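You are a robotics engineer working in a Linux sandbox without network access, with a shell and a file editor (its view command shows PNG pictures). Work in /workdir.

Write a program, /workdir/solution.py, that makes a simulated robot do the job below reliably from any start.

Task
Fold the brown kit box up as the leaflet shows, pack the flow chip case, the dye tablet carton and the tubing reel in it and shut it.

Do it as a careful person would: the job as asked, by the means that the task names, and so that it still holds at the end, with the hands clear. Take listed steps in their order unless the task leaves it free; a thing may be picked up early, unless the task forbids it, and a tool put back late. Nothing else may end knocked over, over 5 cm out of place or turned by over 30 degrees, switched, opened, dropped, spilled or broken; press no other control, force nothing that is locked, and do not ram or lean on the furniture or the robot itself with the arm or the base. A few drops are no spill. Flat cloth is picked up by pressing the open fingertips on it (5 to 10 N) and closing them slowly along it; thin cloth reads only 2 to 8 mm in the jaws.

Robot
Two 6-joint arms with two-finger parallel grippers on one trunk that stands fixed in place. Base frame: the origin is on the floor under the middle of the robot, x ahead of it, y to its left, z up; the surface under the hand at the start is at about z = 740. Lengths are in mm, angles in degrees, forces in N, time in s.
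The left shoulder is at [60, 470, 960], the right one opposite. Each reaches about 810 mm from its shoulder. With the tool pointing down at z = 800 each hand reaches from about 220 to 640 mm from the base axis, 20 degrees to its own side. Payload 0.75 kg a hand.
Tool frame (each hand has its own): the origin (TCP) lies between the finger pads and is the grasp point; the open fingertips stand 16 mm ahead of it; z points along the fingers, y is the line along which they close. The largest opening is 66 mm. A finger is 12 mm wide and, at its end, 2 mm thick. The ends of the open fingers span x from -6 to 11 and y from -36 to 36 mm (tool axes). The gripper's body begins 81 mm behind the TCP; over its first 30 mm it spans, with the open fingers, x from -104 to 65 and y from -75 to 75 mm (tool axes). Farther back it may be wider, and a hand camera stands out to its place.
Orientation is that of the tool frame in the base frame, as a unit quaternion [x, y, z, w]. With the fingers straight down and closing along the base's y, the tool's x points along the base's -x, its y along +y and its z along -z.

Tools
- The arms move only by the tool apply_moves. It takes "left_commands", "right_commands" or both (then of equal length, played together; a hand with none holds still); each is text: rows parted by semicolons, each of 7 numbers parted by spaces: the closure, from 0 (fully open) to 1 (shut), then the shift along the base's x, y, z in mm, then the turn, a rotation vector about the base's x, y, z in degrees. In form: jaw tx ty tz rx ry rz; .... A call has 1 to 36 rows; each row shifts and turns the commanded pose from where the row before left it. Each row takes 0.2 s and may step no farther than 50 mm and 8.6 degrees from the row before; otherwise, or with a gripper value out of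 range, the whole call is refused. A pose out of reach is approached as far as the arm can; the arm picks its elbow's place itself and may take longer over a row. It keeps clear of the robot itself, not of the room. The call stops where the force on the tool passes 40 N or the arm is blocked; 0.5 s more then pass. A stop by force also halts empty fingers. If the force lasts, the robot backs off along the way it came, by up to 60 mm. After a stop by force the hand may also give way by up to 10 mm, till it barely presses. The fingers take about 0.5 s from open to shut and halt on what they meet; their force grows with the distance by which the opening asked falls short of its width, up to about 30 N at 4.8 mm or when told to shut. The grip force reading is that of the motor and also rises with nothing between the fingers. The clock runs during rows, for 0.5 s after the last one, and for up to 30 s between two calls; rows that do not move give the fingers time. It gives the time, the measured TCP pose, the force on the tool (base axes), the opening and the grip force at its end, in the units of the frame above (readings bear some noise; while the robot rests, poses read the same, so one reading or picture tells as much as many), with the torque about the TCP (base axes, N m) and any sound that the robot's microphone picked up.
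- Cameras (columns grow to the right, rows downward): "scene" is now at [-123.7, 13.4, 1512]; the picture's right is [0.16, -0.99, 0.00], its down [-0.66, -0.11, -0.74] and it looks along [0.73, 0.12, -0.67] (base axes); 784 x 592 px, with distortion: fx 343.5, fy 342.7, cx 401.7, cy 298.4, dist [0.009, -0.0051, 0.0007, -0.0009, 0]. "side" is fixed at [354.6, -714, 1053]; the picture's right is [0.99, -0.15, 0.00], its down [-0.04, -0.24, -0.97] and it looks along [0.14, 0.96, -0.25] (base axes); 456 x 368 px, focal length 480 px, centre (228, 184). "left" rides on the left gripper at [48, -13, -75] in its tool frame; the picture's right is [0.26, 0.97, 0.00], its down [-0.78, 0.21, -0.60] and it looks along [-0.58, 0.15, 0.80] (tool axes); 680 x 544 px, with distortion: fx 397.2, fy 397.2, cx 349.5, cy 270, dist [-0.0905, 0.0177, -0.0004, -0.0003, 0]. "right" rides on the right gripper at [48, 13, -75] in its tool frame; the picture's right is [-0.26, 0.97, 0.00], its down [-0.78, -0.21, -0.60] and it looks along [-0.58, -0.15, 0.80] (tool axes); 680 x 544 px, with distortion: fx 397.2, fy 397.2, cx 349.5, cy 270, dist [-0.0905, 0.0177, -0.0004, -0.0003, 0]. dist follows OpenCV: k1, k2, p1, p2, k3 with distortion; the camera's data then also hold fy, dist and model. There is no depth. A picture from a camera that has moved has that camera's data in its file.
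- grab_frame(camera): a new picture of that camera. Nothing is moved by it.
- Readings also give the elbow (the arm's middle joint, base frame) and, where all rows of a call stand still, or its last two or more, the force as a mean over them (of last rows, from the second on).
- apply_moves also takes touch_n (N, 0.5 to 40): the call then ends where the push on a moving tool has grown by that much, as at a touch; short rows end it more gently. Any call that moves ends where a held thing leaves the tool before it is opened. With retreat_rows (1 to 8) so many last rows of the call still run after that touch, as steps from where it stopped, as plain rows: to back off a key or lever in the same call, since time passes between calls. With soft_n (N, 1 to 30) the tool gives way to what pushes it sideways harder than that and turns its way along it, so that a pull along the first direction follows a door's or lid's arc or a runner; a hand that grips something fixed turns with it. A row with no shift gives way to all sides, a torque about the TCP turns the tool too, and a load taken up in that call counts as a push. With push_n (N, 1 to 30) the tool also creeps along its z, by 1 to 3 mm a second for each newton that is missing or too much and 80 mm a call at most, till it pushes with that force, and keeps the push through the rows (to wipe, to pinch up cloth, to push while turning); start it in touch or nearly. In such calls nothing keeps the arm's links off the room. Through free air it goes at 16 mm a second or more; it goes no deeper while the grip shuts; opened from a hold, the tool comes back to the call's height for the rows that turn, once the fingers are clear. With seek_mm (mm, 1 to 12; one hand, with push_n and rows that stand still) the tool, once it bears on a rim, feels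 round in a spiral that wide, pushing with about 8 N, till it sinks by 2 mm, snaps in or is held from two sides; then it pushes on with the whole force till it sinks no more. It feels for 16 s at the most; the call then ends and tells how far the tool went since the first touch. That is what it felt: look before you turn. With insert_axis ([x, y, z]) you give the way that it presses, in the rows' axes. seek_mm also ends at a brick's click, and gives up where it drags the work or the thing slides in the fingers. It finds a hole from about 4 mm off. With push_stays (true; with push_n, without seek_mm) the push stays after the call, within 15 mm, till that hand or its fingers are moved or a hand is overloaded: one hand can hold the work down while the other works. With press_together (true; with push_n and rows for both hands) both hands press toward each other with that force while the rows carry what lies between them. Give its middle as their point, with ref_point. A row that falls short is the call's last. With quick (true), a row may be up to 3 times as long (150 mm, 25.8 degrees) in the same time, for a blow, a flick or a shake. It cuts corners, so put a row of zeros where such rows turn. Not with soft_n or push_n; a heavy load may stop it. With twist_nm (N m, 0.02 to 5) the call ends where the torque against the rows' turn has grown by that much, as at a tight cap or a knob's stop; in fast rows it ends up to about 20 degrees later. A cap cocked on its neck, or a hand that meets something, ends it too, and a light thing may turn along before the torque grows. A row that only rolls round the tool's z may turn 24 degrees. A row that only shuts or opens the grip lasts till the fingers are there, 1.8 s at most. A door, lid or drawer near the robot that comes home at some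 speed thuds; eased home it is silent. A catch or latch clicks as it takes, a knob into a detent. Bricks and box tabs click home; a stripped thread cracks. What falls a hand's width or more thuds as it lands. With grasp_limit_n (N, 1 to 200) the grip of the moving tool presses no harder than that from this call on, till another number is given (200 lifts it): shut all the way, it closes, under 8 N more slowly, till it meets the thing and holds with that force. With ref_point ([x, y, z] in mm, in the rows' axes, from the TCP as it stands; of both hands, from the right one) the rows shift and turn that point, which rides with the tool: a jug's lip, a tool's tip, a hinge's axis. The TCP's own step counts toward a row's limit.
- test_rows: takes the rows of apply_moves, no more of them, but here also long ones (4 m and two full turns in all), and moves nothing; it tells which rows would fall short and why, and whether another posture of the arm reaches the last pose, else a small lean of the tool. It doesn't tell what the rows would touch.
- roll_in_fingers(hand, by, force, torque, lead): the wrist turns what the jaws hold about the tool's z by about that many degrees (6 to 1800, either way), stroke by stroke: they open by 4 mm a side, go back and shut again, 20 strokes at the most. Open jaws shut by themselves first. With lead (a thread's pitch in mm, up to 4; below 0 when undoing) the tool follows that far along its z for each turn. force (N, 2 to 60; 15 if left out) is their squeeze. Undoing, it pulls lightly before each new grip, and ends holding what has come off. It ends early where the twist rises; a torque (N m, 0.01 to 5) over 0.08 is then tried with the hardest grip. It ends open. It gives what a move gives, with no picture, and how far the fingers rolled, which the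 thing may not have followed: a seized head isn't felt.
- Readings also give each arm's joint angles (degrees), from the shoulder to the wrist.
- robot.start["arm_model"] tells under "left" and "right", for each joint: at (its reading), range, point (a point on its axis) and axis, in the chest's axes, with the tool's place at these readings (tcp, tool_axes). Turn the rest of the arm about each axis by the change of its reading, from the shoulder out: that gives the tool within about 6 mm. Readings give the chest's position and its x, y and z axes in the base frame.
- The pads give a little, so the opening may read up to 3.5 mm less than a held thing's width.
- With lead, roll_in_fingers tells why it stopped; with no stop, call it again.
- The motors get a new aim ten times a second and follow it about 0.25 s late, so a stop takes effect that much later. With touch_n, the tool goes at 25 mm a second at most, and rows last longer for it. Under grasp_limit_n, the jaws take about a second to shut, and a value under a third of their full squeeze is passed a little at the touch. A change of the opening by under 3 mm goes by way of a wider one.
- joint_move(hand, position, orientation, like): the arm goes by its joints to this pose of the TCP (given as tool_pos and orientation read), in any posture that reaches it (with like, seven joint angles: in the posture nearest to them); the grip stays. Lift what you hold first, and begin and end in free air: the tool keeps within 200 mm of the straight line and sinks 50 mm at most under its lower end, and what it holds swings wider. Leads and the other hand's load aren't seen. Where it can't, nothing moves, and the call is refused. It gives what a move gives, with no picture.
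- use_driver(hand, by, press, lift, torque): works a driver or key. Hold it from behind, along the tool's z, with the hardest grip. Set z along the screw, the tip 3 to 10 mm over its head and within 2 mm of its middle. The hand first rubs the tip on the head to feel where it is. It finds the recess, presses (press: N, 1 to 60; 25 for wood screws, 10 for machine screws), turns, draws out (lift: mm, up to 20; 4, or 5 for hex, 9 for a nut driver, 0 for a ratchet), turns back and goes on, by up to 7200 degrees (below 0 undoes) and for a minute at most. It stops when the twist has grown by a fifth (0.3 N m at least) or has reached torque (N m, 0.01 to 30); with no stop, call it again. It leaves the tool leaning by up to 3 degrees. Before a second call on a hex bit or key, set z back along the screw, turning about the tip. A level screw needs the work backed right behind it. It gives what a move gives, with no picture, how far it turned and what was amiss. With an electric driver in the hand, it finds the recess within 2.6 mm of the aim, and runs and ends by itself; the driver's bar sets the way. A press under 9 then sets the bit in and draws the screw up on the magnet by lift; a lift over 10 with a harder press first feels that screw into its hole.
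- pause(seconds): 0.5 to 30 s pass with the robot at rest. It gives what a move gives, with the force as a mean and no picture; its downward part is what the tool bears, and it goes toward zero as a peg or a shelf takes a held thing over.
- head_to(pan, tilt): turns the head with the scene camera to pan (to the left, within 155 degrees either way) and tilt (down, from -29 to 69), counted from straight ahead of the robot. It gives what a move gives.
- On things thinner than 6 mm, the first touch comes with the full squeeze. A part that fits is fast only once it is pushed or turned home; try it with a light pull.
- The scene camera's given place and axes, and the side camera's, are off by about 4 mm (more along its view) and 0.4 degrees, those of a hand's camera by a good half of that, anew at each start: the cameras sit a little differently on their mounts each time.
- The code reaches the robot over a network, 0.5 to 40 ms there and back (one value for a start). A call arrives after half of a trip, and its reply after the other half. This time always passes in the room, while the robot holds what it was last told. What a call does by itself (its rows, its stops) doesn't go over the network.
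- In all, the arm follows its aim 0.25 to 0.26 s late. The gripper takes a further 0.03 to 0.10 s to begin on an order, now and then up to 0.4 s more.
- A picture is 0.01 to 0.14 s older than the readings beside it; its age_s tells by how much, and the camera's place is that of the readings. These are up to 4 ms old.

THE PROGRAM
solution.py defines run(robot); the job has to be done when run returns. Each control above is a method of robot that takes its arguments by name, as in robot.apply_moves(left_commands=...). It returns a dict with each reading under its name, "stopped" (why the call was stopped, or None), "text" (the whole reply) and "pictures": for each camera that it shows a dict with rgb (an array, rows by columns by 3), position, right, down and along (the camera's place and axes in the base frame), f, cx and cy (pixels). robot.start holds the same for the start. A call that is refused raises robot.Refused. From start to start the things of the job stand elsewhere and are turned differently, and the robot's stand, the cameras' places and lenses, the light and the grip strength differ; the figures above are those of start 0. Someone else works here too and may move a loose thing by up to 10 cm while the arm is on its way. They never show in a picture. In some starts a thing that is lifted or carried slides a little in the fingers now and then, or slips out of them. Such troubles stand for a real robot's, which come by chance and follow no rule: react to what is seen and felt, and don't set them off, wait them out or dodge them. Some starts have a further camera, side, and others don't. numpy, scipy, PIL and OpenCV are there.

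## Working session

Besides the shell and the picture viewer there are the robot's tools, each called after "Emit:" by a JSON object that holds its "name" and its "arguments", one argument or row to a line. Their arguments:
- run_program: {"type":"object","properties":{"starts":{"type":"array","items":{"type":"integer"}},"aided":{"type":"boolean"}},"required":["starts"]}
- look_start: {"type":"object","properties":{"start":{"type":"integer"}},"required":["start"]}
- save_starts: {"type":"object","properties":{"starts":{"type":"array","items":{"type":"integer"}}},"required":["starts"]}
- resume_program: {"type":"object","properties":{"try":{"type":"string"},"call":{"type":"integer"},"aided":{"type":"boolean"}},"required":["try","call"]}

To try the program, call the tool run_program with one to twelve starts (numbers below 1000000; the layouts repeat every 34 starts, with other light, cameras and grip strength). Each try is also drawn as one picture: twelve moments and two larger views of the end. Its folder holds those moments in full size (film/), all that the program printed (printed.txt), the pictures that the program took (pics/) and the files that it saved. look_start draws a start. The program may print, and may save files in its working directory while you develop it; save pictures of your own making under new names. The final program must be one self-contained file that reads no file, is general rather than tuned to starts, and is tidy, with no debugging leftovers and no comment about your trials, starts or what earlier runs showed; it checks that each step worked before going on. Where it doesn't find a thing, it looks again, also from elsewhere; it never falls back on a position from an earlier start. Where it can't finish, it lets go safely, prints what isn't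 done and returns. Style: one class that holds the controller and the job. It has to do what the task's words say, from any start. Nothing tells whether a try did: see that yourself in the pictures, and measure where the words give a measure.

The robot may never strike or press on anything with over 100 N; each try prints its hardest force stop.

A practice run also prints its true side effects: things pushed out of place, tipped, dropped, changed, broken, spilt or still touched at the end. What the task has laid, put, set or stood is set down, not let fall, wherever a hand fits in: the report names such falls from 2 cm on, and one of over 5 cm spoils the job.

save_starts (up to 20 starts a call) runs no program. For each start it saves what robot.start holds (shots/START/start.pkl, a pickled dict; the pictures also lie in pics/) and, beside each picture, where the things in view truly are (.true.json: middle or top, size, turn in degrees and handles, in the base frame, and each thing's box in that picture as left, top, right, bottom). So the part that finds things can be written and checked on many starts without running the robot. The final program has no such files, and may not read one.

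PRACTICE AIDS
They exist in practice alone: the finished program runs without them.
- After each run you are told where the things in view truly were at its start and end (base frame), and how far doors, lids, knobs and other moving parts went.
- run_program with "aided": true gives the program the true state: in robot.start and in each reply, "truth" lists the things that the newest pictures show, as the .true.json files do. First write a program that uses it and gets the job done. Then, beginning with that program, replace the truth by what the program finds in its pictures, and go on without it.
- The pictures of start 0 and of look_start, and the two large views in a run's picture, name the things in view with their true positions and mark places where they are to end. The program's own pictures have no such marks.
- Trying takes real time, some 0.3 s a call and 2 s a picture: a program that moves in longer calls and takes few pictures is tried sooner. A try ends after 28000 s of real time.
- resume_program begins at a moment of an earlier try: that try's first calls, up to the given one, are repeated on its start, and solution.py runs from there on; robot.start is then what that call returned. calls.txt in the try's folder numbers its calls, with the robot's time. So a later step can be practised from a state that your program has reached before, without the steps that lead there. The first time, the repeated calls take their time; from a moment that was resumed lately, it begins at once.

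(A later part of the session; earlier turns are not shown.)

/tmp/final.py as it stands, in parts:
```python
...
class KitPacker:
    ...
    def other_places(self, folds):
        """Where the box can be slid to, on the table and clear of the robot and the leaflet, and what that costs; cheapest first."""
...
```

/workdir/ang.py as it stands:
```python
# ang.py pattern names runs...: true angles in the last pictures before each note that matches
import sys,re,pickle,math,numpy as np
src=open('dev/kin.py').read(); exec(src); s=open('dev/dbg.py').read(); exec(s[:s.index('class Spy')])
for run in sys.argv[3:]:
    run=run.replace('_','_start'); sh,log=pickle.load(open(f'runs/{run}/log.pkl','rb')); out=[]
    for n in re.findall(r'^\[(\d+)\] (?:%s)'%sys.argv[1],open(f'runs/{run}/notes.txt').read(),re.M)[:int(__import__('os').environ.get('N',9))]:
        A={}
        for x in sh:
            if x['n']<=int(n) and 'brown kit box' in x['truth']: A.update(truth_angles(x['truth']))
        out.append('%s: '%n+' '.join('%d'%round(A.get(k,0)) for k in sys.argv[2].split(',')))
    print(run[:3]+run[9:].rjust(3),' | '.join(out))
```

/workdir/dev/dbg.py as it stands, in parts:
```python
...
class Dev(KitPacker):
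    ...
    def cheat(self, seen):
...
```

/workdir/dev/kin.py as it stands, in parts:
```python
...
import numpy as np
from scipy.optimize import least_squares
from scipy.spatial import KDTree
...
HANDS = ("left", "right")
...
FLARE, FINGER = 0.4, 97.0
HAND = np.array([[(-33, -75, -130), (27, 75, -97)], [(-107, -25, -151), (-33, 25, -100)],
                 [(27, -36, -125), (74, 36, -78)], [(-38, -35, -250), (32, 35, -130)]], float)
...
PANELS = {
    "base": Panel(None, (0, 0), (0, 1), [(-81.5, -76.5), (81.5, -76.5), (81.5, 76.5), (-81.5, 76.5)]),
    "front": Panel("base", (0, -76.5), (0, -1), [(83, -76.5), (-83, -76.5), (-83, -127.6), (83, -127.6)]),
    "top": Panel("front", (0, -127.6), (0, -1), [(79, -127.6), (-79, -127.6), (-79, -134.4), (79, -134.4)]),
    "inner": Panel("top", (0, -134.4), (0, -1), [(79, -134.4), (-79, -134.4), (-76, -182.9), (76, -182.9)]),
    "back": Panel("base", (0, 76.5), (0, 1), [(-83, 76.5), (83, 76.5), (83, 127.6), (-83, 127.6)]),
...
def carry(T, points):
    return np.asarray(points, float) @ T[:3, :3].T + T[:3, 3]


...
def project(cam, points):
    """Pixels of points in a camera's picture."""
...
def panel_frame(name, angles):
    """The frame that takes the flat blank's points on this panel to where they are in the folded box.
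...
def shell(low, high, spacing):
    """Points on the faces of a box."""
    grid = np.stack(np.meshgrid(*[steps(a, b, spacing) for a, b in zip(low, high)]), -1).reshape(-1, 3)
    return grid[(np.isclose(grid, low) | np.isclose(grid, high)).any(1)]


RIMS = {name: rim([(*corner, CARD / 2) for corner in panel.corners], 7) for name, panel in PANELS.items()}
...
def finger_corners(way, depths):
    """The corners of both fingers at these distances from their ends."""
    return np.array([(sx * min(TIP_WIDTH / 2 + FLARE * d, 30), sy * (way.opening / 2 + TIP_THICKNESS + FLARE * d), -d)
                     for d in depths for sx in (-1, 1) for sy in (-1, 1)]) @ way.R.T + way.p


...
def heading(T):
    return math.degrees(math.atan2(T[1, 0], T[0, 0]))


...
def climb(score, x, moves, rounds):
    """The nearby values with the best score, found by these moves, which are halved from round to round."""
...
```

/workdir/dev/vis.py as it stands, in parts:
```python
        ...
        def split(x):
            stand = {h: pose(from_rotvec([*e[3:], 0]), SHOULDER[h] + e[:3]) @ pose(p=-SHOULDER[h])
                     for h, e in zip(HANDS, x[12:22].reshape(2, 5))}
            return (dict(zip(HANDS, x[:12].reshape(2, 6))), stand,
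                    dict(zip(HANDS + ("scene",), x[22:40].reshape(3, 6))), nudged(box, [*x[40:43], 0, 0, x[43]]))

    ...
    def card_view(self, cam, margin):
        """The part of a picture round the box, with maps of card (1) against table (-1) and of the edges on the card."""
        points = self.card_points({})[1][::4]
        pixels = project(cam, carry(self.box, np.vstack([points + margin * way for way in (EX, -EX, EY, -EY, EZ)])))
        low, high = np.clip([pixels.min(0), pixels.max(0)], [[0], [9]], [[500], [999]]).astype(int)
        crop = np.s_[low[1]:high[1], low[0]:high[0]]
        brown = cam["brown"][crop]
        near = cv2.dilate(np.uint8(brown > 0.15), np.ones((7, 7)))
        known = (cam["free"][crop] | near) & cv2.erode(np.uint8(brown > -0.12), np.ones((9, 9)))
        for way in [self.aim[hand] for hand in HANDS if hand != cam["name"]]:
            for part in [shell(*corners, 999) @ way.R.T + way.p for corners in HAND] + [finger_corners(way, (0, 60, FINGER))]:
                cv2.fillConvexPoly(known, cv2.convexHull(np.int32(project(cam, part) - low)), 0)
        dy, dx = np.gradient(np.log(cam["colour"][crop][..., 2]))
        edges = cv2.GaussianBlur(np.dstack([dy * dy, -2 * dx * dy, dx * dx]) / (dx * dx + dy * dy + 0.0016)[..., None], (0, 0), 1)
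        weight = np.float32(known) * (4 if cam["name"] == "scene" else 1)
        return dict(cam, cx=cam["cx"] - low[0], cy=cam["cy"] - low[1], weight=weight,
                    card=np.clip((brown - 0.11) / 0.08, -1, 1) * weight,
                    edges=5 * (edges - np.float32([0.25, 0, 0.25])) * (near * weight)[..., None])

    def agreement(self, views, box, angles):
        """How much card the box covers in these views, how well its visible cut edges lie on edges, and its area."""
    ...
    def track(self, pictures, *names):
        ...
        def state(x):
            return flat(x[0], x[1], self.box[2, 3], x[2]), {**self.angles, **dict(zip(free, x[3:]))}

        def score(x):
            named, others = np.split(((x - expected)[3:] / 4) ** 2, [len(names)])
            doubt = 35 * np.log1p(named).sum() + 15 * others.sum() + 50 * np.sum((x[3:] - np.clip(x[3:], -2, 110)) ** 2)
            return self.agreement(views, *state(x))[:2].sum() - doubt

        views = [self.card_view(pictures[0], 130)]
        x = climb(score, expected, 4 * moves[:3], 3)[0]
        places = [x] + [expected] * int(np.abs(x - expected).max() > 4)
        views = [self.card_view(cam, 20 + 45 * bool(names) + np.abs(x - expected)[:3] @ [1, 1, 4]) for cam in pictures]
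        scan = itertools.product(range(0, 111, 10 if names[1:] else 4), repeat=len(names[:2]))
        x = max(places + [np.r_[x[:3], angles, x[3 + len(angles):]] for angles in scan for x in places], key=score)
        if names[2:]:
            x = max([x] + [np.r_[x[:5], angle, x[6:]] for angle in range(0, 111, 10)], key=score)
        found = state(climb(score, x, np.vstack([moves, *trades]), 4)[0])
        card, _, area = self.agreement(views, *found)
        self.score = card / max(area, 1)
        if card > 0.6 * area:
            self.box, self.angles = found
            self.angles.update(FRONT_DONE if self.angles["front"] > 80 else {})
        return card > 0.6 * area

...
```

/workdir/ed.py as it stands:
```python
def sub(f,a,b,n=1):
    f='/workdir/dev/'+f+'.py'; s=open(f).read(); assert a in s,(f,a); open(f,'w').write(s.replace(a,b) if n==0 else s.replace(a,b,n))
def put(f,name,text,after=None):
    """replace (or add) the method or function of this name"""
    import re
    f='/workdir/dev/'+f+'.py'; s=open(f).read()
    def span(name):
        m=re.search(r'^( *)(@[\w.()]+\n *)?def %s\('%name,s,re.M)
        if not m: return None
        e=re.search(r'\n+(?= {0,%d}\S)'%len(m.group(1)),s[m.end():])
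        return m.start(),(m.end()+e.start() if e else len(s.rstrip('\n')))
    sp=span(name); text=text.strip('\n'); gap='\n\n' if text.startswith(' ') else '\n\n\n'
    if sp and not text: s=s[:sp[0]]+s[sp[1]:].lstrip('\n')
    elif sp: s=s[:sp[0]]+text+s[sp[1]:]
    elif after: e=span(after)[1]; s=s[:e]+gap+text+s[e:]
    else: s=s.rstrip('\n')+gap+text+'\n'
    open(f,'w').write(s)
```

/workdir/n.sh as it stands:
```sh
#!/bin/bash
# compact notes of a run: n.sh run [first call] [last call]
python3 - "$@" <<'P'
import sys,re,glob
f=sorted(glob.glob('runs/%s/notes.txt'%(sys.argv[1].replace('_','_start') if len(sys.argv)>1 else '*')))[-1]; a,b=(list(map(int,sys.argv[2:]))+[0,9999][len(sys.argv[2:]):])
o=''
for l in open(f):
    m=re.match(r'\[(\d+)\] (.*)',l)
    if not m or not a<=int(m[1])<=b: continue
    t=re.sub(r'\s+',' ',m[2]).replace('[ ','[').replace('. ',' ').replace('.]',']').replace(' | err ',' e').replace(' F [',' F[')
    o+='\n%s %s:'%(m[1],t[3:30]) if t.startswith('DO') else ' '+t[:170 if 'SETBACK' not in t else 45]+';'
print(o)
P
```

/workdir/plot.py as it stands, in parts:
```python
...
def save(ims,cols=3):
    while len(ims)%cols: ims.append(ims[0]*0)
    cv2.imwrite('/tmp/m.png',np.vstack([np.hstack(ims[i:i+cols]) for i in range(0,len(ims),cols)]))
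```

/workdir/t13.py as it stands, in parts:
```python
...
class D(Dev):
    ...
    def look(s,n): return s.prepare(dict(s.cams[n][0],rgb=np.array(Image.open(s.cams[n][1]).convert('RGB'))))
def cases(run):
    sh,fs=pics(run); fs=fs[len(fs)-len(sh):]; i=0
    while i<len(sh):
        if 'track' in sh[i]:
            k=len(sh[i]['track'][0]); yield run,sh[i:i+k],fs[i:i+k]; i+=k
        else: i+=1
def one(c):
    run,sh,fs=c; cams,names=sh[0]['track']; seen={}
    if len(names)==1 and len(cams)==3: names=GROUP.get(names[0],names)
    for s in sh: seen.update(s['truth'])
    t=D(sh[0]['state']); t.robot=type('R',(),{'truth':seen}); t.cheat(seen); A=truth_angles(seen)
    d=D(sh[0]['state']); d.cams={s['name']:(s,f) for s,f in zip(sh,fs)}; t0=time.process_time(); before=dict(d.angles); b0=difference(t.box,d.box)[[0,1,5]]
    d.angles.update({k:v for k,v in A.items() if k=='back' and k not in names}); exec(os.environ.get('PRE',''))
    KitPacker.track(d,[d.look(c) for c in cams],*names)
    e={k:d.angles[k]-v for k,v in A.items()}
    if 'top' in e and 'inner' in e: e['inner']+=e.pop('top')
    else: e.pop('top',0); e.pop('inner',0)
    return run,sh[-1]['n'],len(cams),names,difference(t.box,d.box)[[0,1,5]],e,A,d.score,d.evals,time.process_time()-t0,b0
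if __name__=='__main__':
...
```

```bash
cd /workdir && N=7 python3 ang.py 'DO roll|b\d|squeezed|rocked' side+,side-,front,top,inner 061_22 061_27 061_30 061_35 061_36 061_37 061_40 061_42 061_44; for s in 22 30 35 36 37 40 44; do echo $s $(grep -c rocked runs/061_start$s/notes.txt) $(grep -c "] press " runs/061_start$s/notes.txt); done
```

```text
061 22 421: 84 82 43 1 1 | 442: 85 85 91 64 26 | 446: 85 82 82 45 14 | 450: 86 86 84 73 25 | 453: 90 90 86 90 32 | 457: 90 90 89 97 62 | 459: 89 89 90 80 100
061 27 379: 84 82 42 5 1 | 400: 86 86 88 72 23 | 404: 84 82 79 49 11 | 408: 86 86 83 74 22 | 411: 90 90 85 88 30 | 415: 90 90 89 97 63 | 424: 84 82 52 54 32
061 30 348: 85 83 43 1 1 | 370: 84 84 91 62 25 | 374: 85 83 82 44 13 | 378: 85 85 87 70 25 | 381: 89 89 87 91 29 | 385: 90 90 89 97 62 | 387: 89 89 90 80 100
061 35 382: 84 82 43 1 1 | 405: 84 84 91 58 27 | 409: 84 83 84 40 14 | 413: 85 85 87 67 26 | 416: 89 89 87 93 30 | 420: 90 90 89 97 62 | 422: 89 89 90 80 100
061 36 353: 84 82 39 12 1 | 374: 84 84 91 59 31 | 378: 84 82 80 43 18 | 382: 85 85 84 68 31 | 385: 89 89 87 88 37 | 389: 90 90 89 97 62 | 391: 89 89 90 82 98
061 37 375: 84 83 43 1 1 | 396: 84 84 91 58 29 | 400: 84 82 81 43 16 | 404: 84 84 86 63 31 | 407: 89 89 87 86 39 | 411: 90 90 89 97 62 | 413: 89 89 90 80 100
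061 40 389: 84 83 44 1 1 | 410: 87 87 88 78 14 | 414: 85 83 81 54 4 | 418: 88 88 83 84 11 | 421: 90 90 84 84 37 | 425: 90 90 89 96 64 | 427: 89 89 90 80 101
061 42 467: 84 82 44 1 1 | 489: 83 83 91 49 42 | 493: 83 82 83 34 24 | 497: 83 82 88 53 40 | 500: 85 85 88 55 72 | 504: 87 87 89 58 110 | 506: 88 88 90 61 119
061 44 396: 84 82 43 1 1 | 418: 84 84 91 59 32 | 422: 84 82 82 39 17 | 426: 84 84 87 61 32 | 429: 88 88 87 83 40 | 433: 90 90 90 96 62 | 435: 89 89 90 80 101
22 1 0
30 1 0
35 1 0
36 1 0
37 1 0
40 1 0
44 1 0
```

```bash
cd /workdir; N=5 python3 ang.py 'DO roll|b\d' fear+,fear-,front,top,inner 061_22 061_27 061_30 061_35 061_36 061_37 061_40 061_42 061_44; N=2 python3 ang.py 'DO roll|squeezed' side+,side-,fear+,fear-,top,inner 060_4 060_7 060_16 060_21 060_22 060_23 060_25 060_27 060_28 060_29 060_30 056_14 056_15 056_17 056_18 056_20; ./n.sh 061_42 506 527
```

```text
061 22 421: 91 88 43 1 1 | 442: 98 98 91 64 26 | 446: 92 88 82 45 14 | 450: 91 90 84 73 25 | 453: 89 89 86 90 32
061 27 379: 88 91 42 5 1 | 400: 95 95 88 72 23 | 404: 88 90 79 49 11 | 408: 89 92 83 74 22 | 411: 89 90 85 88 30
061 30 348: 87 90 43 1 1 | 370: 98 101 91 62 25 | 374: 88 90 82 44 13 | 378: 92 93 87 70 25 | 381: 89 89 87 91 29
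061 35 382: 88 87 43 1 1 | 405: 101 101 91 58 27 | 409: 89 88 84 40 14 | 413: 94 94 87 67 26 | 416: 89 89 87 93 30
061 36 353: 88 90 39 12 1 | 374: 98 100 91 59 31 | 378: 88 90 80 43 18 | 382: 90 90 84 68 31 | 385: 89 89 87 88 37
061 37 375: 87 90 43 1 1 | 396: 102 102 91 58 29 | 400: 88 90 81 43 16 | 404: 92 92 86 63 31 | 407: 89 89 87 86 39
061 40 389: 90 91 44 1 1 | 410: 95 95 88 78 14 | 414: 89 89 81 54 4 | 418: 89 89 83 84 11 | 421: 89 89 84 84 37
061 42 467: 90 89 44 1 1 | 489: 101 98 91 49 42 | 493: 90 89 83 34 24 | 497: 92 93 88 53 40 | 500: 90 90 88 55 72
061 44 396: 89 88 43 1 1 | 418: 98 99 91 59 32 | 422: 89 88 82 39 17 | 426: 91 92 87 61 32 | 429: 89 89 87 83 40
060  4 395: 82 85 88 88 1 1 | 423: 90 90 90 90 97 62
060  7 384: 83 83 88 89 1 1 | 410: 87 87 90 90 59 111
060 16 369: 85 82 88 88 1 1 | 396: 90 90 90 90 97 63
060 21 373: 85 83 89 89 1 1 | 411: 90 90 90 90 97 63
060 22 387: 85 82 90 87 1 1 | 414: 88 88 90 90 69 109
060 23 408: 85 83 88 88 1 1 | 435: 90 90 90 90 97 62
060 25 395: 84 82 89 87 5 1 | 422: 89 89 90 90 80 86
060 27 366: 83 82 88 89 1 1 | 394: 88 88 90 90 70 105
060 28 347: 85 82 90 90 1 1 | 374: 90 90 90 90 97 63
060 29 361: 84 82 89 86 1 1 | 388: 90 90 90 90 96 64
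060 30 346: 85 82 90 90 1 1 | 373: 87 87 90 90 62 110
056 14 394: 84 83 89 88 1 1 | 428: 90 90 90 90 96 63
056 15 407: 85 82 90 89 8 1 | 439: 90 90 90 90 97 62
056 17 349: 84 82 90 86 16 1 | 381: 90 90 90 90 97 62
056 18 380: 84 83 90 90 4 1 | 412: 90 90 90 90 97 62
056 20 362: 84 83 90 89 1 1 | 395: 90 90 90 90 97 62
 rocked front=90 inner=119 side-=88 top=61 e[0 7 5] F[3 -1 5] o 13; rocked e[0 7 5] F[3 -2 6] o 13; rocked e[-1 7 4] F[4 -2 6] o 13; press 0.27 [1 55 -20 48]; pressed box=[408 40 742 175 0] top=58 e[-5 4 -9] F[2 3 22] o 0; => box=[409 37 742 176 0] front=52 inner=72 side+=84 side-=82 top=34;
527 roll_over: plan left 0.19 [-1 36 20 6];
```

```bash
cd /workdir && ./n.sh 061_44 540 800 | cut -c1-400 | head -24; ./n.sh 061_32 100 300 | cut -c1-300 | head; ./n.sh 061_27 379 430 | cut -c1-100,400-700
```

```text
 peak back=30 lid=22 wing+=88 e[3 -2 0] F[-1 -3 0] o 2; => back=33 lid=26 wing+=46;
554 lead_panel wing- 24: plan right 0.38 [1 -33 -72]; peak back=30 lid=23 wing-=88 e[-2 1 1] F[-4 -2 0] o 2; => back=33 lid=26 wing-=47;
575 lead_panel flap 20: plan right 0.09 [1 0 0]; peak back=-1 flap=87 lid=8 e[1 2 2] F[2 3 2] o 2; => flap=43 lid=14;
596 fold_on_lid wing+ 153: plan left 0.58 [1 10 22 -28 44]; peak back=2 box=[411 65 763 179 11] lid=8 wing+=157 e[1 0 -3] F[5 -3 2] o 45; => box=[411 67 741 179 0] lid=14 wing+=94;
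631 fold_on_lid wing- 153: plan right 0.49 [-1 -11 9 -36 39]; peak box=[410 64 763 179 11] lid=7 wing-=158 e[1 1 -2] F[-3 0 2] o 40; => box=[410 66 741 179 0] lid=13 wing-=94;
670 fold_on_lid flap 114: plan right 0.38 [1 13 20 1 39]; peak box=[410 63 760 180 10] flap=117 lid=6 e[0 0 -2] F[0 4 1] o 40; => box=[409 65 741 180 0] flap=68 lid=12;
703 raise_back 80: plan right 0.22 [1 0 0]; peak back=85 lid=28 e[-1 -1 1] F[1 3 1] o 0; => back=39; ERR [-0 1 0] flap-40 lid+8;
727 move_thing flow chip case: plan left 0.02 [1 0 0 0]; seen [0.58 0.3 0 ] 1.2674426; => flo=[379 70 752 -90 0]; ERR [-1 1 0] flap-40 lid+8;
747 move_thing dye tablet carto: plan left 0.02 [1 0 0 0]; seen [0.4 0.65 -0.5 ] 1.2416843; => dye=[439 85 752 -1 0]; ERR [-1 1 0] flap-41 lid+8;
765 move_thing tubing reel: shift 1.57 [384 30 180] 0.82; slide left 0.08 [1 0 0]; TRACK True 0.76; => box=[388 30 741 -180 0] dye=[417 52 752 0 0] flo=[356 37 752 -89 0]; ERR [-1 2 -0] flap-45 lid+9; plan right 0.34 [1 5 -71 -21]; seen [3.38 -0.65 0 ] 2.036081; => back=27 lid=25 tub=[418 -5 752 -170 0]; ERR [-1 2 -0] flap-30 lid+10;
794 shut: plan right 1.92 [1 0 0]; travel right 0.64;
 pried lid=2 e[0 0 0] F[-1 -1 -1] o 45; peak flap=3 lid=70 e[-1 0 1] F[1 2 -1] o 45; => lid=33; plan left 6.25 [1 52 15 28]; SETBACK the hands have no room; => ;
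126 start_side side-: plan left 6.24 [1 52 15 27]; SETBACK the hands have no room; => ;
129 start_side side-: plan left 6.25 [1 52 15 28]; SETBACK the hands have no room; => ;
132 start_side side-: plan left 6.24 [1 52 15 27]; SETBACK the hands have no room; => ;
135 start_side side-: plan left 6.24 [1 52 15 27]; SETBACK the hands have no room; => ; EXC RuntimeError('the side- panel does not stay folded') [('fold', 1654), ('fold_tray', 1706)];
 => front=42 inner=1 top=5;
379 roll_over: plan left 0.38 [-1 33 20 0]; b1 box=[434 15 741 173 0] fear+=95 fear-=95 front=88 inno [[478.0, 94.0, 753.0]]; => box=[433 12 742 173 0] front=52 inner=32 side+=84 side-=82 top=54; ERR [1 1 0] top-50 inner+45 front+7;
424 roll_over: plan left 0.40 [-1 32 20 0];
```

```bash
cd /workdir && ./n.sh 061_44 794 900 | cut -c1-500 | head -14; grep -n "shift" runs/061_start44/notes.txt | head; python3 - <<'E'
import pickle,numpy as np
sh,log=pickle.load(open('runs/061_start44/log.pkl','rb'))
for s in sh:
    if 700<s['n']<830 and 'track' in s and s['name']=='scene': print(s['n'],s['track'],{k:round(s['state']['angles'][k]) for k in ('back','lid','flap')})
E
```

```text
 => back=27 lid=25 tub=[418 -5 752 -170 0]; ERR [-1 2 -0] flap-30 lid+10;
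794 shut: plan right 1.92 [1 0 0]; travel right 0.64; rise back=8 box=[399 134 741 178 0] dye=[428 150 752 -2 0] flap=90 flo=[365 136 752 -92 0] inner=94 top=85 tub=[425 91 752 -171 0] e[3 1 -4] F[0 1 -1] o 44; ajar box=[399 137 741 178 0] dye=[428 153 752 -1 0] flo=[365 139 752 -92 0] tub=[425 94 752 -170 0] e[1 2 -4] F[0 0 -1] o 44; bent e[9 9 2] F[2 -2 0] o 50; entered flap=96 e[9 11 3] F[0 0 2] o 50; down box=[398 140 741 178 0] dye=[427 156 752 -1 0] flap=98 flo=[365 142 752 -92 0] tub=[425
834 roll_over: plan left 1.88 [-1 39 15 8]; TRACK True 0.65; ERR [-5 126 4] flap+39 lid+66 wing-+14 back+35 top-43 front-38 inner-26; SETBACK the box has been moved; TRACK True 0.68; => back=4 box=[413 227 741 174 0] dye=[443 240 752 -6 0] flo=[379 228 752 -96 0] tub=[436 181 752 -174 0]; ERR [-3 127 2] top-43 front-75 inner-25 back+37 flap+39; MOVED; station [390 60] 180.00;
843 move_thing flow chip case: slide left 0.79 [-1 -34 14]; TRACK True 0.61; ERR [-4 145 2] inner-25 top-43 front-75 back+37 wing+-9; TRACK True 0.72; => box=[358 320 741 173 0] dye=[388 332 752 -7 0] flo=[324 323 752 -97 0] tub=[380 272 752 -175 0]; ERR [-0 137 0] top-42 inner-25 front-75 fear++9 side++10 side-+12 back+28; MOVED;
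853 move_thing tubing reel: slide left 0.51 [1 24 -69]; TRACK True 0.64; ERR [-0 137 0] side-+12 back+28 inner-25 top-42 front-75 side++10 fear++9 wing-+17; TRACK True 0.70; => box=[492 301 741 174 0] dye=[522 314 752 -6 0] flo=[458 304 752 -96 0] tub=[521 253 752 -176 0]; ERR [-6 137 3] side++10 fear++9 top-38 inner-25 front-75 fear-+7 back+22 side-+21; MOVED;
861 move_thing flow chip case: slide left 2.37 [-1 -18 -15]; TRACK True 0.63; ERR [-9 132 3] side++10 fear++9 inner-25 top-38 front-75 back+22 fear-+7 side-+21; TRACK True 0.74; => box=[419 337 741 172 0] dye=[450 349 752 -7 0] flo=[372 348 752 -98 0] tub=[448 288 752 -177 0]; ERR [-3 130 -0] side++16 top-32 fear++10 inner-25 front-75 fear-+12 side-+21 back+16; MOVED;
869 move_thing tubing reel: plan left 0.27 [-1 -7 -48 86]; seen [-0.69 0 0 ] 2.0376678; travel left 2.47; TRACK True 0.74; => back=7 bear-=88 box=[423 337 741 172 0] dye=[454 349 752 -7 0] flo=[376 348 752 -98 0] tub=[454 482 749 -89 0]; ERR [-4 132 1] side++17 top-32 fear++9 inner-28 front-75 bear-+8 fear-+15 side-+21 back+15;
886 move_thing flow chip case: plan left 0.23 [-1 26 1 -15]; seen [-0.6 -0.31 0 ] 1.2264171; SETBACK a move ended early: stopped in row 5 ; TRACK True 0.75; => box=[408 343 741 176 0] dye=[449 356 752 -1 0] flo=[365 349 752 -95 0]; ERR [-2 133 1] top-30 side++20 fear++9 inner-31 front-75 bear-+8 fear-+15 side-+21 back+14;
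899 move_thing dye tablet carto: plan left 0.17 [-1 3 -26 9];
43:[226] shift 1.69 [404.  65. 180.] 0.70
135:[765] shift 1.57 [384.  30. 180.] 0.82
235:[958] shift 50.61 [342. 232. 180.] 4.21
294:[1019] shift 51.04 [367. 228. 168.] 6.76
351:[1070] shift 51.28 [473. 174. 169.] 7.72
408:[1103] shift 51.24 [473. 174. 169.] 7.66
701 (('scene', 'left', 'right'), ('back', 'lid', 'flap')) {'back': -2, 'lid': 10, 'flap': 65}
705 (('scene', 'right'), ()) {'back': -2, 'lid': 18, 'flap': 66}
708 (('scene', 'right'), ()) {'back': -2, 'lid': 18, 'flap': 66}
725 (('scene', 'left', 'right'), ('back', 'lid', 'flap')) {'back': 46, 'lid': 33, 'flap': 66}
745 (('scene', 'left', 'right'), ()) {'back': 34, 'lid': 35, 'flap': 28}
763 (('scene', 'left', 'right'), ()) {'back': 34, 'lid': 35, 'flap': 28}
767 (('scene',), ()) {'back': 34, 'lid': 35, 'flap': 28}
772 (('scene', 'left', 'right'), ()) {'back': 34, 'lid': 35, 'flap': 28}
792 (('scene', 'left', 'right'), ()) {'back': 34, 'lid': 35, 'flap': 23}
796 (('scene', 'right'), ()) {'back': 22, 'lid': 35, 'flap': 40}
799 (('scene', 'right'), ()) {'back': 22, 'lid': 35, 'flap': 40}
```

```bash
cd /workdir && cat pic.py mont.py | head -40; grep -h "ERR" runs/06[01]_start*/notes.txt | grep -v "top" | sed 's/.*\]//' | tr ' ' '\n' | grep -E "[a-z]" | sed -E 's/([+-])([0-9]+)$/ \1\2/' | awk '{v=$2<0?-$2:$2; if (v>11) print $1, $2}' | sort | uniq -c | sort -k2,2 -k3,3n | awk '{printf "%s%s(x%s) ", $2,$3,$1}'
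```

```text
# pic.py run call -> picture path
import sys,pickle,glob,os
def pics(run):
    run=run if 'start' in run else run.replace('_','_start')
    sh,log=pickle.load(open(f'/workdir/runs/{run}/log.pkl','rb'))
    fs=sorted(glob.glob(f'/workdir/runs/{run}/pics/*.png'),key=lambda f:int(os.path.basename(f).split('_')[0]))
    return sh,fs
if __name__=='__main__':
    sh,fs=pics(sys.argv[1]); fs=fs[len(fs)-len(sh):]
    for n in sys.argv[2:]:
        print(*[f for s,f in zip(sh,fs) if s['n']==int(n)])
import sys
from PIL import Image
# mont.py out cols scale files[:x0,y0,x1,y1][@rot]
out,cols,sc=sys.argv[1],int(sys.argv[2]),float(sys.argv[3])
ims=[]
for f in sys.argv[4:]:
    rot=0
    if '@' in f: f,r=f.split('@'); rot=int(r)
    c=None
    if ':' in f: f,c=f.split(':'); c=tuple(map(int,c.split(',')))
    im=Image.open(f).convert('RGB')
    if c: im=im.crop(c)
    if rot: im=im.rotate(rot,expand=True)
    ims.append(im.resize((int(im.width*sc),int(im.height*sc)),Image.LANCZOS))
w=max(i.width for i in ims);h=max(i.height for i in ims)
W=Image.new('RGB',(w*cols,h*((len(ims)+cols-1)//cols)))
for i,im in enumerate(ims): W.paste(im,(w*(i%cols),h*(i//cols)))
W.save(out)
back-12(x5) back+30(x1) flap-58(x1) flap-50(x5) flap-47(x5) flap-45(x1) flap-41(x1) flap-40(x2) flap-38(x3) flap-36(x1) flap-32(x2) flap-30(x3) flap-28(x1) flap+15(x1) flap+39(x1) flap+13(x3) flap+16(x3) inner-16(x1) inner-15(x1) inner+21(x1) lid-12(x4) lid+15(x1) lid+16(x1) lid+21(x1) lid+56(x1) lid+12(x4) lid+22(x4) wing+-12(x1) 
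```

```bash
cd /workdir && grep -c "flap-[2-5][0-9]" runs/06[01]_start*/notes.txt | grep -v ":0"; python3 mont.py /tmp/m.png 3 0.75 $(python3 pic.py 061_44 745 746 747 792 793 794)
```

```text
runs/060_start16/notes.txt:5
runs/060_start29/notes.txt:4
runs/060_start4/notes.txt:6
runs/061_start36/notes.txt:5
runs/061_start44/notes.txt:5
```

View /tmp/m.png

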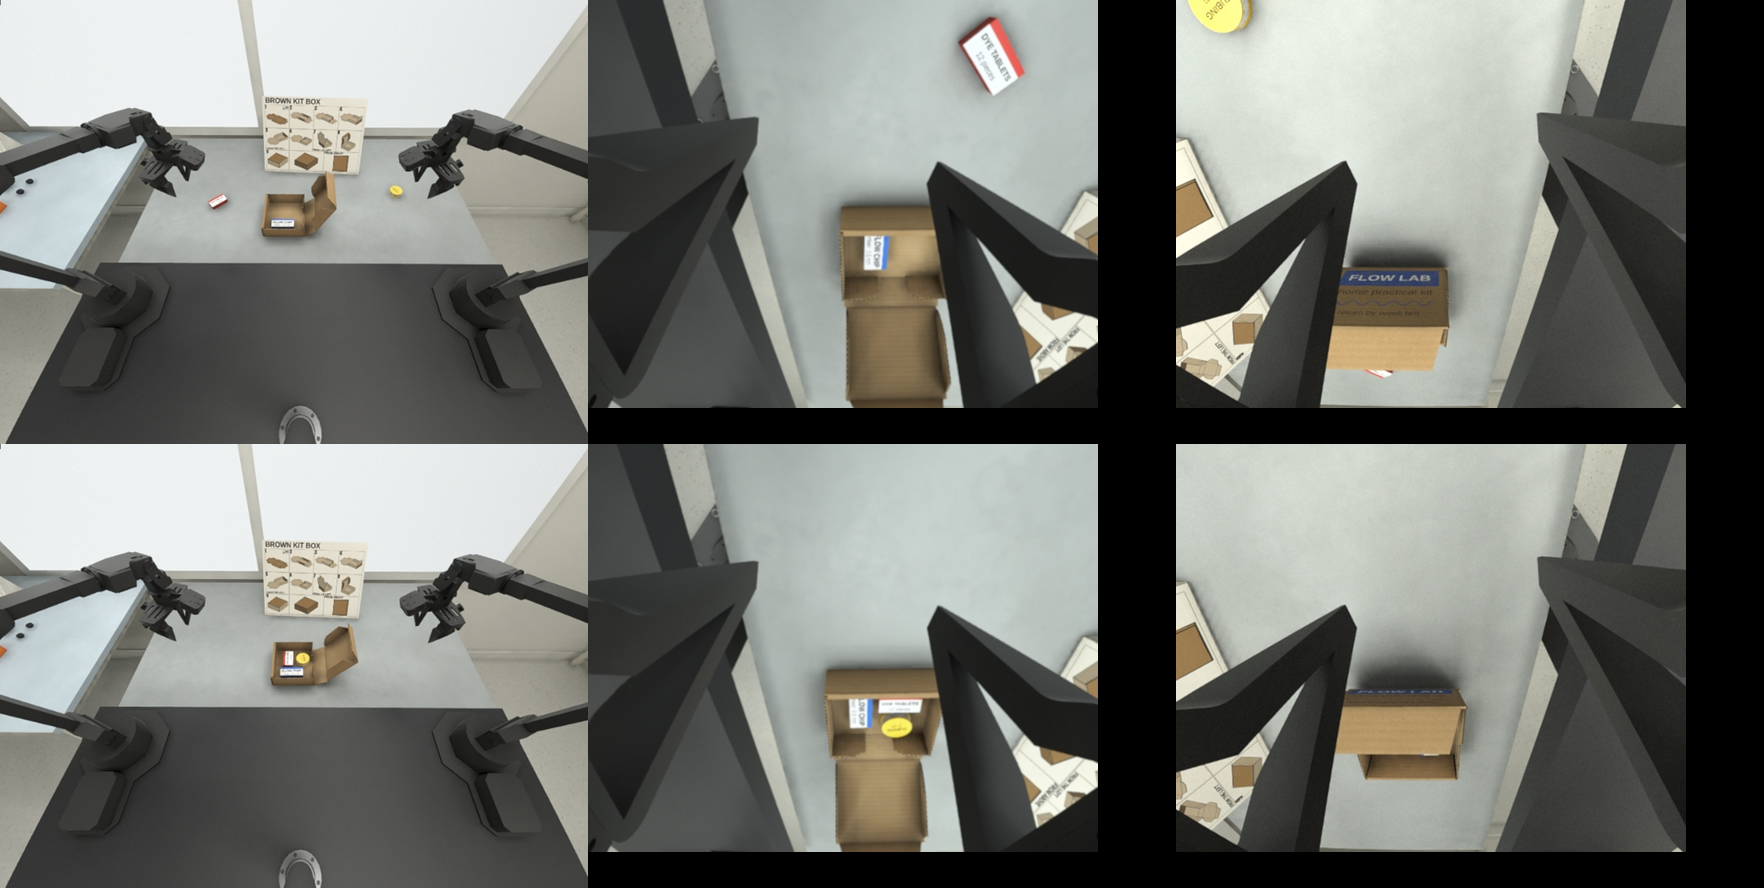

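```bash
cd /workdir && cat > p.py <<'E'
from ed import *
sub('vis','''        for way in [self.aim[hand] for hand in HANDS if hand != cam["name"]]:
            for part in [shell(*corners, 999) @ way.R.T + way.p for corners in HAND] + [finger_corners(way, (0, 60, FINGER))]:
                cv2.fillConvexPoly(known, cv2.convexHull(np.int32(project(cam, part) - low)), 0)
''','''        hidden = [self.leaflet] * (cam["name"] == "scene" and len(self.leaflet) > 0)
        for way in [self.aim[hand] for hand in HANDS if hand != cam["name"]]:
            hidden += [shell(*corners, 999) @ way.R.T + way.p for corners in HAND] + [finger_corners(way, (0, 60, FINGER))]
        for part in hidden:
            cv2.fillConvexPoly(known, cv2.convexHull(np.int32(project(cam, part) - low)), 0)
''')
sub('vis','''        self.score = card / max(area, 1)
''','''        self.score = card / max(area, 1)
        self.share = self.agreement(wide, *found)[0] / max(wide[0]["card"].clip(0).sum(), 1)
''')
sub('vis','''        views = [self.card_view(pictures[0], 130)]
''','''        views = wide = [self.card_view(pictures[0], 130)]
''')
E
python3 p.py; sed -i 's/A,d.score,d.evals/A,d.score,d.share/; s/if os.environ.get(.V.) or bad/if os.environ.get("V") or sc<.8 or ev<.7 or bad/; s/.sc %.2f.%sc/"sc %.2f %.2f"%(sc,ev)/' t13.py; cat > t19.py <<'E'
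from t13 import *
cs=[c for r in sys.argv[1:] for c in cases(r.split(':')[0]) if int(r.split(':')[1])<=c[1][-1]['n']<=int(r.split(':')[2])]
for run,n,k,names,p,e,A,sc,ev,t,b0 in mp.Pool(2).map(one,cs,1):
    print(run,n,k,names[:1],p.round().astype(int),{a:'%d%+d'%(A[a],v) for a,v in e.items() if abs(v)>6 and a!='inner'},'%.2f %.2f'%(sc,ev))
E
OMP_NUM_THREADS=1 python3 t19.py 061_44:720:845 061_36:680:790 060_4:740:860
```

```text
061_44 727 3 ('back',) [-1  0  0] {'flap': '68-39', 'lid': '26+8', 'back': '39-6'} 0.93 0.97
061_44 747 3 () [-1  1  0] {'flap': '68-38', 'lid': '26+8'} 0.86 0.89
061_44 765 3 () [-1  1  0] {'flap': '68-38', 'lid': '26+8'} 0.83 0.90
061_44 767 1 () [-1 10 -2] {} 0.75 0.84
061_44 774 3 () [-1  0  0] {'flap': '68-37', 'lid': '26+8'} 0.84 0.90
061_44 794 3 () [-1  2  0] {'flap': '69-25'} 0.84 0.90
061_44 797 2 () [1 2 0] {'flap': '69-30'} 0.79 0.85
061_44 800 2 () [1 7 0] {'flap': '69-30'} 0.80 0.87
061_44 834 3 ('back',) [ -1 114   2] {'flap': '70+39', 'lid': '23+56', 'back': '8+30'} 0.65 0.49
061_44 837 2 () [ -3 120   0] {'flap': '70+39', 'lid': '14+65', 'wing-': '93+14', 'front': '89-37'} 0.71 0.63
061_44 843 3 ('front',) [-3 79  1] {'front': '89-66', 'flap': '70+39'} 0.66 0.63
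061_36 690 3 ('back',) [0 1 0] {'flap': '68-38'} 0.95 0.98
061_36 708 3 () [0 0 0] {'flap': '68-32'} 0.91 0.96
061_36 726 3 () [0 0 0] {'flap': '68-28'} 0.87 0.93
061_36 747 3 () [0 2 0] {'flap': '62-31', 'wing-': '90+6'} 0.88 0.94
061_36 750 2 () [-2 -1 -1] {'flap': '62-36'} 0.84 0.91
061_36 753 2 () [-1 -2  0] {'flap': '62-36'} 0.84 0.91
061_36 789 3 ('back',) [0 1 0] {'flap': '86-28', 'wing+': '92-11'} 0.90 0.98
060_4 742 3 () [1 1 0] {'flap': '61-50', 'lid': '29+20', 'back': '31-12'} 0.89 0.92
060_4 744 1 () [ 0 24  2] {} 0.74 0.75
060_4 751 3 () [1 2 0] {'flap': '61-50', 'lid': '29+29', 'back': '31-18'} 0.90 0.91
060_4 769 3 () [1 2 0] {'flap': '61-50', 'lid': '29+29', 'back': '31-18'} 0.86 0.88
060_4 786 3 () [1 2 0] {'flap': '61-50', 'lid': '29+10'} 0.84 0.87
060_4 805 3 () [1 2 0] {'flap': '61-50', 'lid': '29+10', 'wing+': '93+6'} 0.84 0.87
060_4 808 2 () [ 1 34 -2] {'bear+': '89+9', 'flap': '61-50'} 0.61 0.69
060_4 811 2 () [ 4 34 -1] {'bear+': '89+9', 'flap': '61-50'} 0.65 0.70
060_4 847 3 ('back',) [1 1 0] {'bear+': '90+8', 'lid': '94+10'} 0.92 0.98
```

```bash
cd /workdir && cat > t20.py <<'E'
from t13 import *
rows=[]
for r in sys.argv[1:]:
  for run,sh,fs in cases(r.split(':')[0]):
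    if sh[-1]['n']!=int(r.split(':')[1]): continue
    seen={}
    for s in sh: seen.update(s['truth'])
    d=D(sh[0]['state']); d.robot=type('R',(),{'truth':seen}); d.cheat(seen); d.cams={s['name']:(s,f) for s,f in zip(sh,fs)}; row=[]
    for c in sh[0]['track'][0]:
        v=d.card_view(d.look(c),65); im=np.uint8(np.dstack([127+127*v['card']/max(v['weight'].max(),1)]*3)).copy(); k=330/max(im.shape[:2]); im=cv2.resize(im,None,fx=k,fy=k)
        for n in PANELS: cv2.polylines(im,[np.int32(k*project(v,carry(d.box@panel_frame(n,d.angles),RIMS[n])))],True,(255,0,0),1)
        row.append(np.pad(im,((0,332-im.shape[0]),(0,332-im.shape[1]),(0,0))))
    rows.append(np.hstack(row))
Image.fromarray(np.vstack(rows)).save('/tmp/m.png')
E
OMP_NUM_THREADS=1 python3 t20.py 061_44:727 061_36:690 060_4:742
```

```text
(no output)
```

View /tmp/m.png

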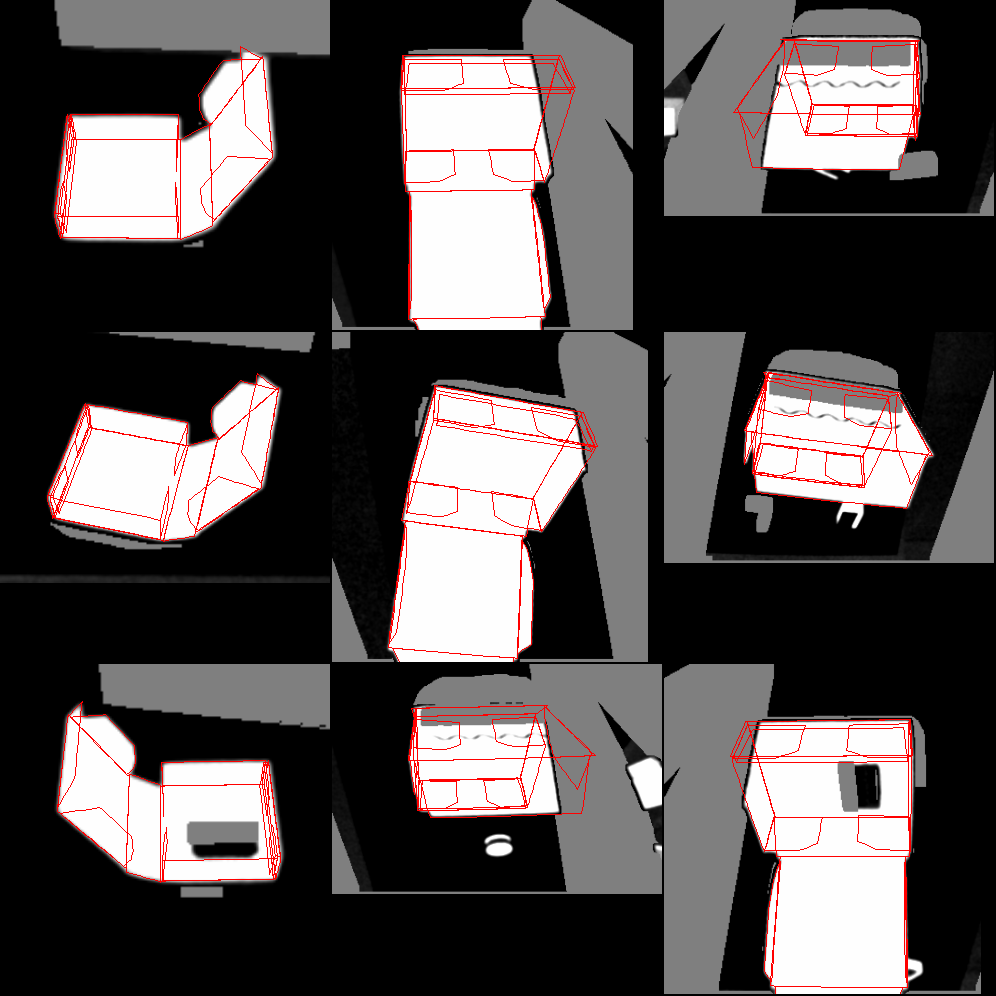

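```bash
cd /workdir && cat > p.py <<'E'
from ed import *
sub('vis','''        if names[2:]:
            x = max(''','''        if names[2:]:
            x = climb(score, x, np.vstack([moves[:5], trades[0]]), 3)[0]
            x = max(''')
sub('vis','''card=np.clip((brown - 0.11) / 0.08, -1, 1) * weight,''','''card=np.where(binary_fill_holes(brown > 0.19), 1, np.clip((brown - 0.11) / 0.08, -1, 1)) * weight,''')
sub('kin','from scipy.optimize','from scipy.ndimage import binary_fill_holes\nfrom scipy.optimize')
E
python3 p.py; PRE="d.angles.update({k:A[k] for k in ('flap','lid','back') if k in A and sh[-1]['n']>730 and not names})" OMP_NUM_THREADS=1 python3 t19.py 061_44:720:845 061_36:680:790 060_4:715:860 060_16:690:720 060_29:680:720
```

```text
061_44 727 3 ('back',) [0 3 0] {'lid': '26+7'} 0.93 0.98
061_44 747 3 () [-1  1  0] {} 0.94 0.98
061_44 765 3 () [-1  1  0] {} 0.91 0.98
061_44 767 1 () [-1 10 -2] {} 0.92 0.93
061_44 774 3 () [-1  1  0] {} 0.94 0.99
061_44 794 3 () [-1  2  0] {} 0.95 0.98
061_44 797 2 () [ 1  2 -1] {} 0.86 0.92
061_44 800 2 () [1 7 0] {} 0.87 0.93
061_44 834 3 ('back',) [-1 87 -1] {'flap': '70+15', 'lid': '23+64', 'back': '8+8'} 0.70 0.49
061_44 837 2 () [-3 22  1] {'wing-': '93+14', 'front': '89-37'} 0.82 0.94
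061_44 843 3 ('front',) [-2 66  0] {'front': '89-85', 'flap': '70+39'} 0.76 0.67
061_36 690 3 ('back',) [-1  0  0] {} 0.95 0.99
061_36 708 3 () [0 0 0] {'flap': '68-32'} 0.94 0.97
061_36 726 3 () [0 0 0] {'flap': '68-28'} 0.94 0.97
061_36 747 3 () [0 1 0] {} 0.95 0.99
061_36 750 2 () [-2 -1 -1] {} 0.93 0.99
061_36 753 2 () [-1 -1  0] {} 0.94 0.99
061_36 789 3 ('back',) [0 1 0] {'wing+': '92-10'} 0.92 0.98
060_4 721 3 ('back',) [1 2 0] {} 0.94 0.98
060_4 742 3 () [1 2 0] {} 0.94 0.98
060_4 744 1 () [ 0 24  2] {} 0.84 0.81
060_4 751 3 () [1 1 0] {} 0.95 0.98
060_4 769 3 () [1 1 0] {} 0.95 0.99
060_4 786 3 () [1 1 0] {} 0.95 0.99
060_4 805 3 () [1 1 0] {} 0.95 0.99
060_4 808 2 () [ 2 37 -1] {'bear+': '89+9'} 0.69 0.75
060_4 811 2 () [ 2 39 -1] {'bear+': '89+9'} 0.72 0.76
060_4 847 3 ('back',) [1 1 0] {'bear+': '90+7', 'lid': '94+10'} 0.93 0.98
060_16 701 3 ('back',) [0 1 0] {} 0.95 0.98
060_16 719 3 () [ 0 -1  0] {'flap': '64-46'} 0.93 0.95
060_29 682 3 ('back',) [1 0 0] {} 0.94 0.96
060_29 701 3 () [1 0 0] {'flap': '68-33'} 0.92 0.91
```

```bash
cd /workdir && grep -H "TRACK" runs/06[01]_start*/notes.txt | grep -v start44 | sed 's/runs.//; s/.notes.txt//; s/TRACK True//' | tr '\n' ' '; echo; grep -H "MOVED" runs/0[56][0-9]_start*/notes.txt | grep -v start44 | sed 's/runs.//; s/.notes.txt//' | tr '\n' ' '; cat > t21.py <<'E'
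# t21.py run call: state + where can start_side be done
import sys,pickle,time,numpy as np
from t13 import *
st=pickle.load(open('runs/%s/state_%s.pkl'%(sys.argv[1].replace('_','_start'),sys.argv[2]),'rb'))
d=D(st); d.rng=np.random.default_rng(0)
print(d.box[:3,3],heading(d.box),d.leaflet[d.leaflet[:,2]<745][[0,-1]],{k:T[:2,3] for k,T in d.things.items()}); print(d.table[:,:2].round().tolist())
P=d.other_places({"tipped":1,"back":-2.,"lid":16}); print(len(P),[(round(e,1),*np.round([*p[:2,3],heading(p)%360]).astype(int).tolist()) for e,p in P if abs(p[1,3]-d.box[1,3])>100])
E
ls runs/061_start32/state_* runs/060_start32/state_12*; OMP_NUM_THREADS=1 python3 t21.py 061_32 126;  OMP_NUM_THREADS=1 python3 t21.py 060_32 124
```

```text
060_start16:[742]  0.74 060_start28:[716]  0.77 
050_start4:[434] MOVED 055_start9:[804] MOVED 055_start9:[834] MOVED 056_start14:[834] MOVED 056_start14:[887] MOVED 056_start14:[938] MOVED 056_start14:[989] MOVED 056_start14:[1041] MOVED 056_start15:[848] MOVED 056_start15:[902] MOVED 056_start15:[954] MOVED 056_start15:[1010] MOVED 056_start15:[1064] MOVED 056_start17:[785] MOVED 056_start17:[839] MOVED 056_start17:[895] MOVED 056_start17:[947] MOVED 056_start17:[1000] MOVED 056_start18:[816] MOVED 056_start18:[867] MOVED 056_start18:[918] MOVED 056_start18:[972] MOVED 056_start18:[1024] MOVED 056_start20:[803] MOVED 056_start20:[855] MOVED 056_start20:[907] MOVED 056_start20:[959] MOVED 056_start20:[1011] MOVED 060_start27:[657] MOVED 060_start27:[836] MOVED 060_start27:[848] MOVED 060_start27:[860] MOVED 060_start27:[872] MOVED 060_start27:[884] MOVED 060_start27:[896] MOVED 060_start27:[908] MOVED 060_start27:[920] MOVED 060_start27:[932] MOVED 060_start27:[944] MOVED 060_start7:[758] MOVED 060_start7:[770] MOVED 060_start7:[860] MOVED 060_start7:[869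] MOVED 060_start7:[928] MOVED 061_start25:[87] MOVED 061_start27:[594] MOVED 061_start30:[722] MOVED runs/060_start32/state_124.pkl
runs/061_start32/state_123.pkl
runs/061_start32/state_126.pkl
runs/061_start32/state_129.pkl
runs/061_start32/state_132.pkl
runs/061_start32/state_135.pkl
runs/061_start32/state_138.pkl
runs/061_start32/state_48.pkl
runs/061_start32/state_66.pkl
runs/061_start32/state_77.pkl
runs/061_start32/state_80.pkl
[311.5   68.5  738.68] -179.25000000000003 [[ 472. -181.  740.]
 [ 472.  269.  740.]] {'flow chip case': array([428.65, 337.47]), 'dye tablet carton': array([414.74, 442.18]), 'tubing reel': array([ 502.57, -331.61])}
[[824.0, 472.0], [696.0, 592.0], [580.0, 684.0], [232.0, 684.0], [228.0, 680.0], [228.0, -612.0], [540.0, -612.0], [668.0, -588.0], [688.0, -584.0], [820.0, -456.0], [824.0, 352.0]]
0 []
[311.5   64.   740.03] 179.50000000000003 [[ 472. -181.  740.]
 [ 472.  269.  740.]] {'flow chip case': array([429.06, 333.66]), 'dye tablet carton': array([414.19, 438.41]), 'tubing reel': array([ 514.78, -295.09])}
[[824.0, 472.0], [696.0, 592.0], [584.0, 684.0], [228.0, 684.0], [228.0, -612.0], [540.0, -612.0], [668.0, -588.0], [688.0, -584.0], [820.0, -456.0], [824.0, -384.0]]
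10 [(np.float64(0.9), 312, -66, 180), (np.float64(1.2), 312, -136, 180), (np.float64(1.4), 312, 194, 180), (np.float64(1.5), 312, -206, 180), (np.float64(2.2), 312, 264, 180), (np.float64(2.5), 312, 334, 180)]
```

```bash
cd /workdir && python3 mont.py /tmp/m.png 2 1.5 $(python3 pic.py 061_32 124):120,60,660,400
```

```text
(no output)
```

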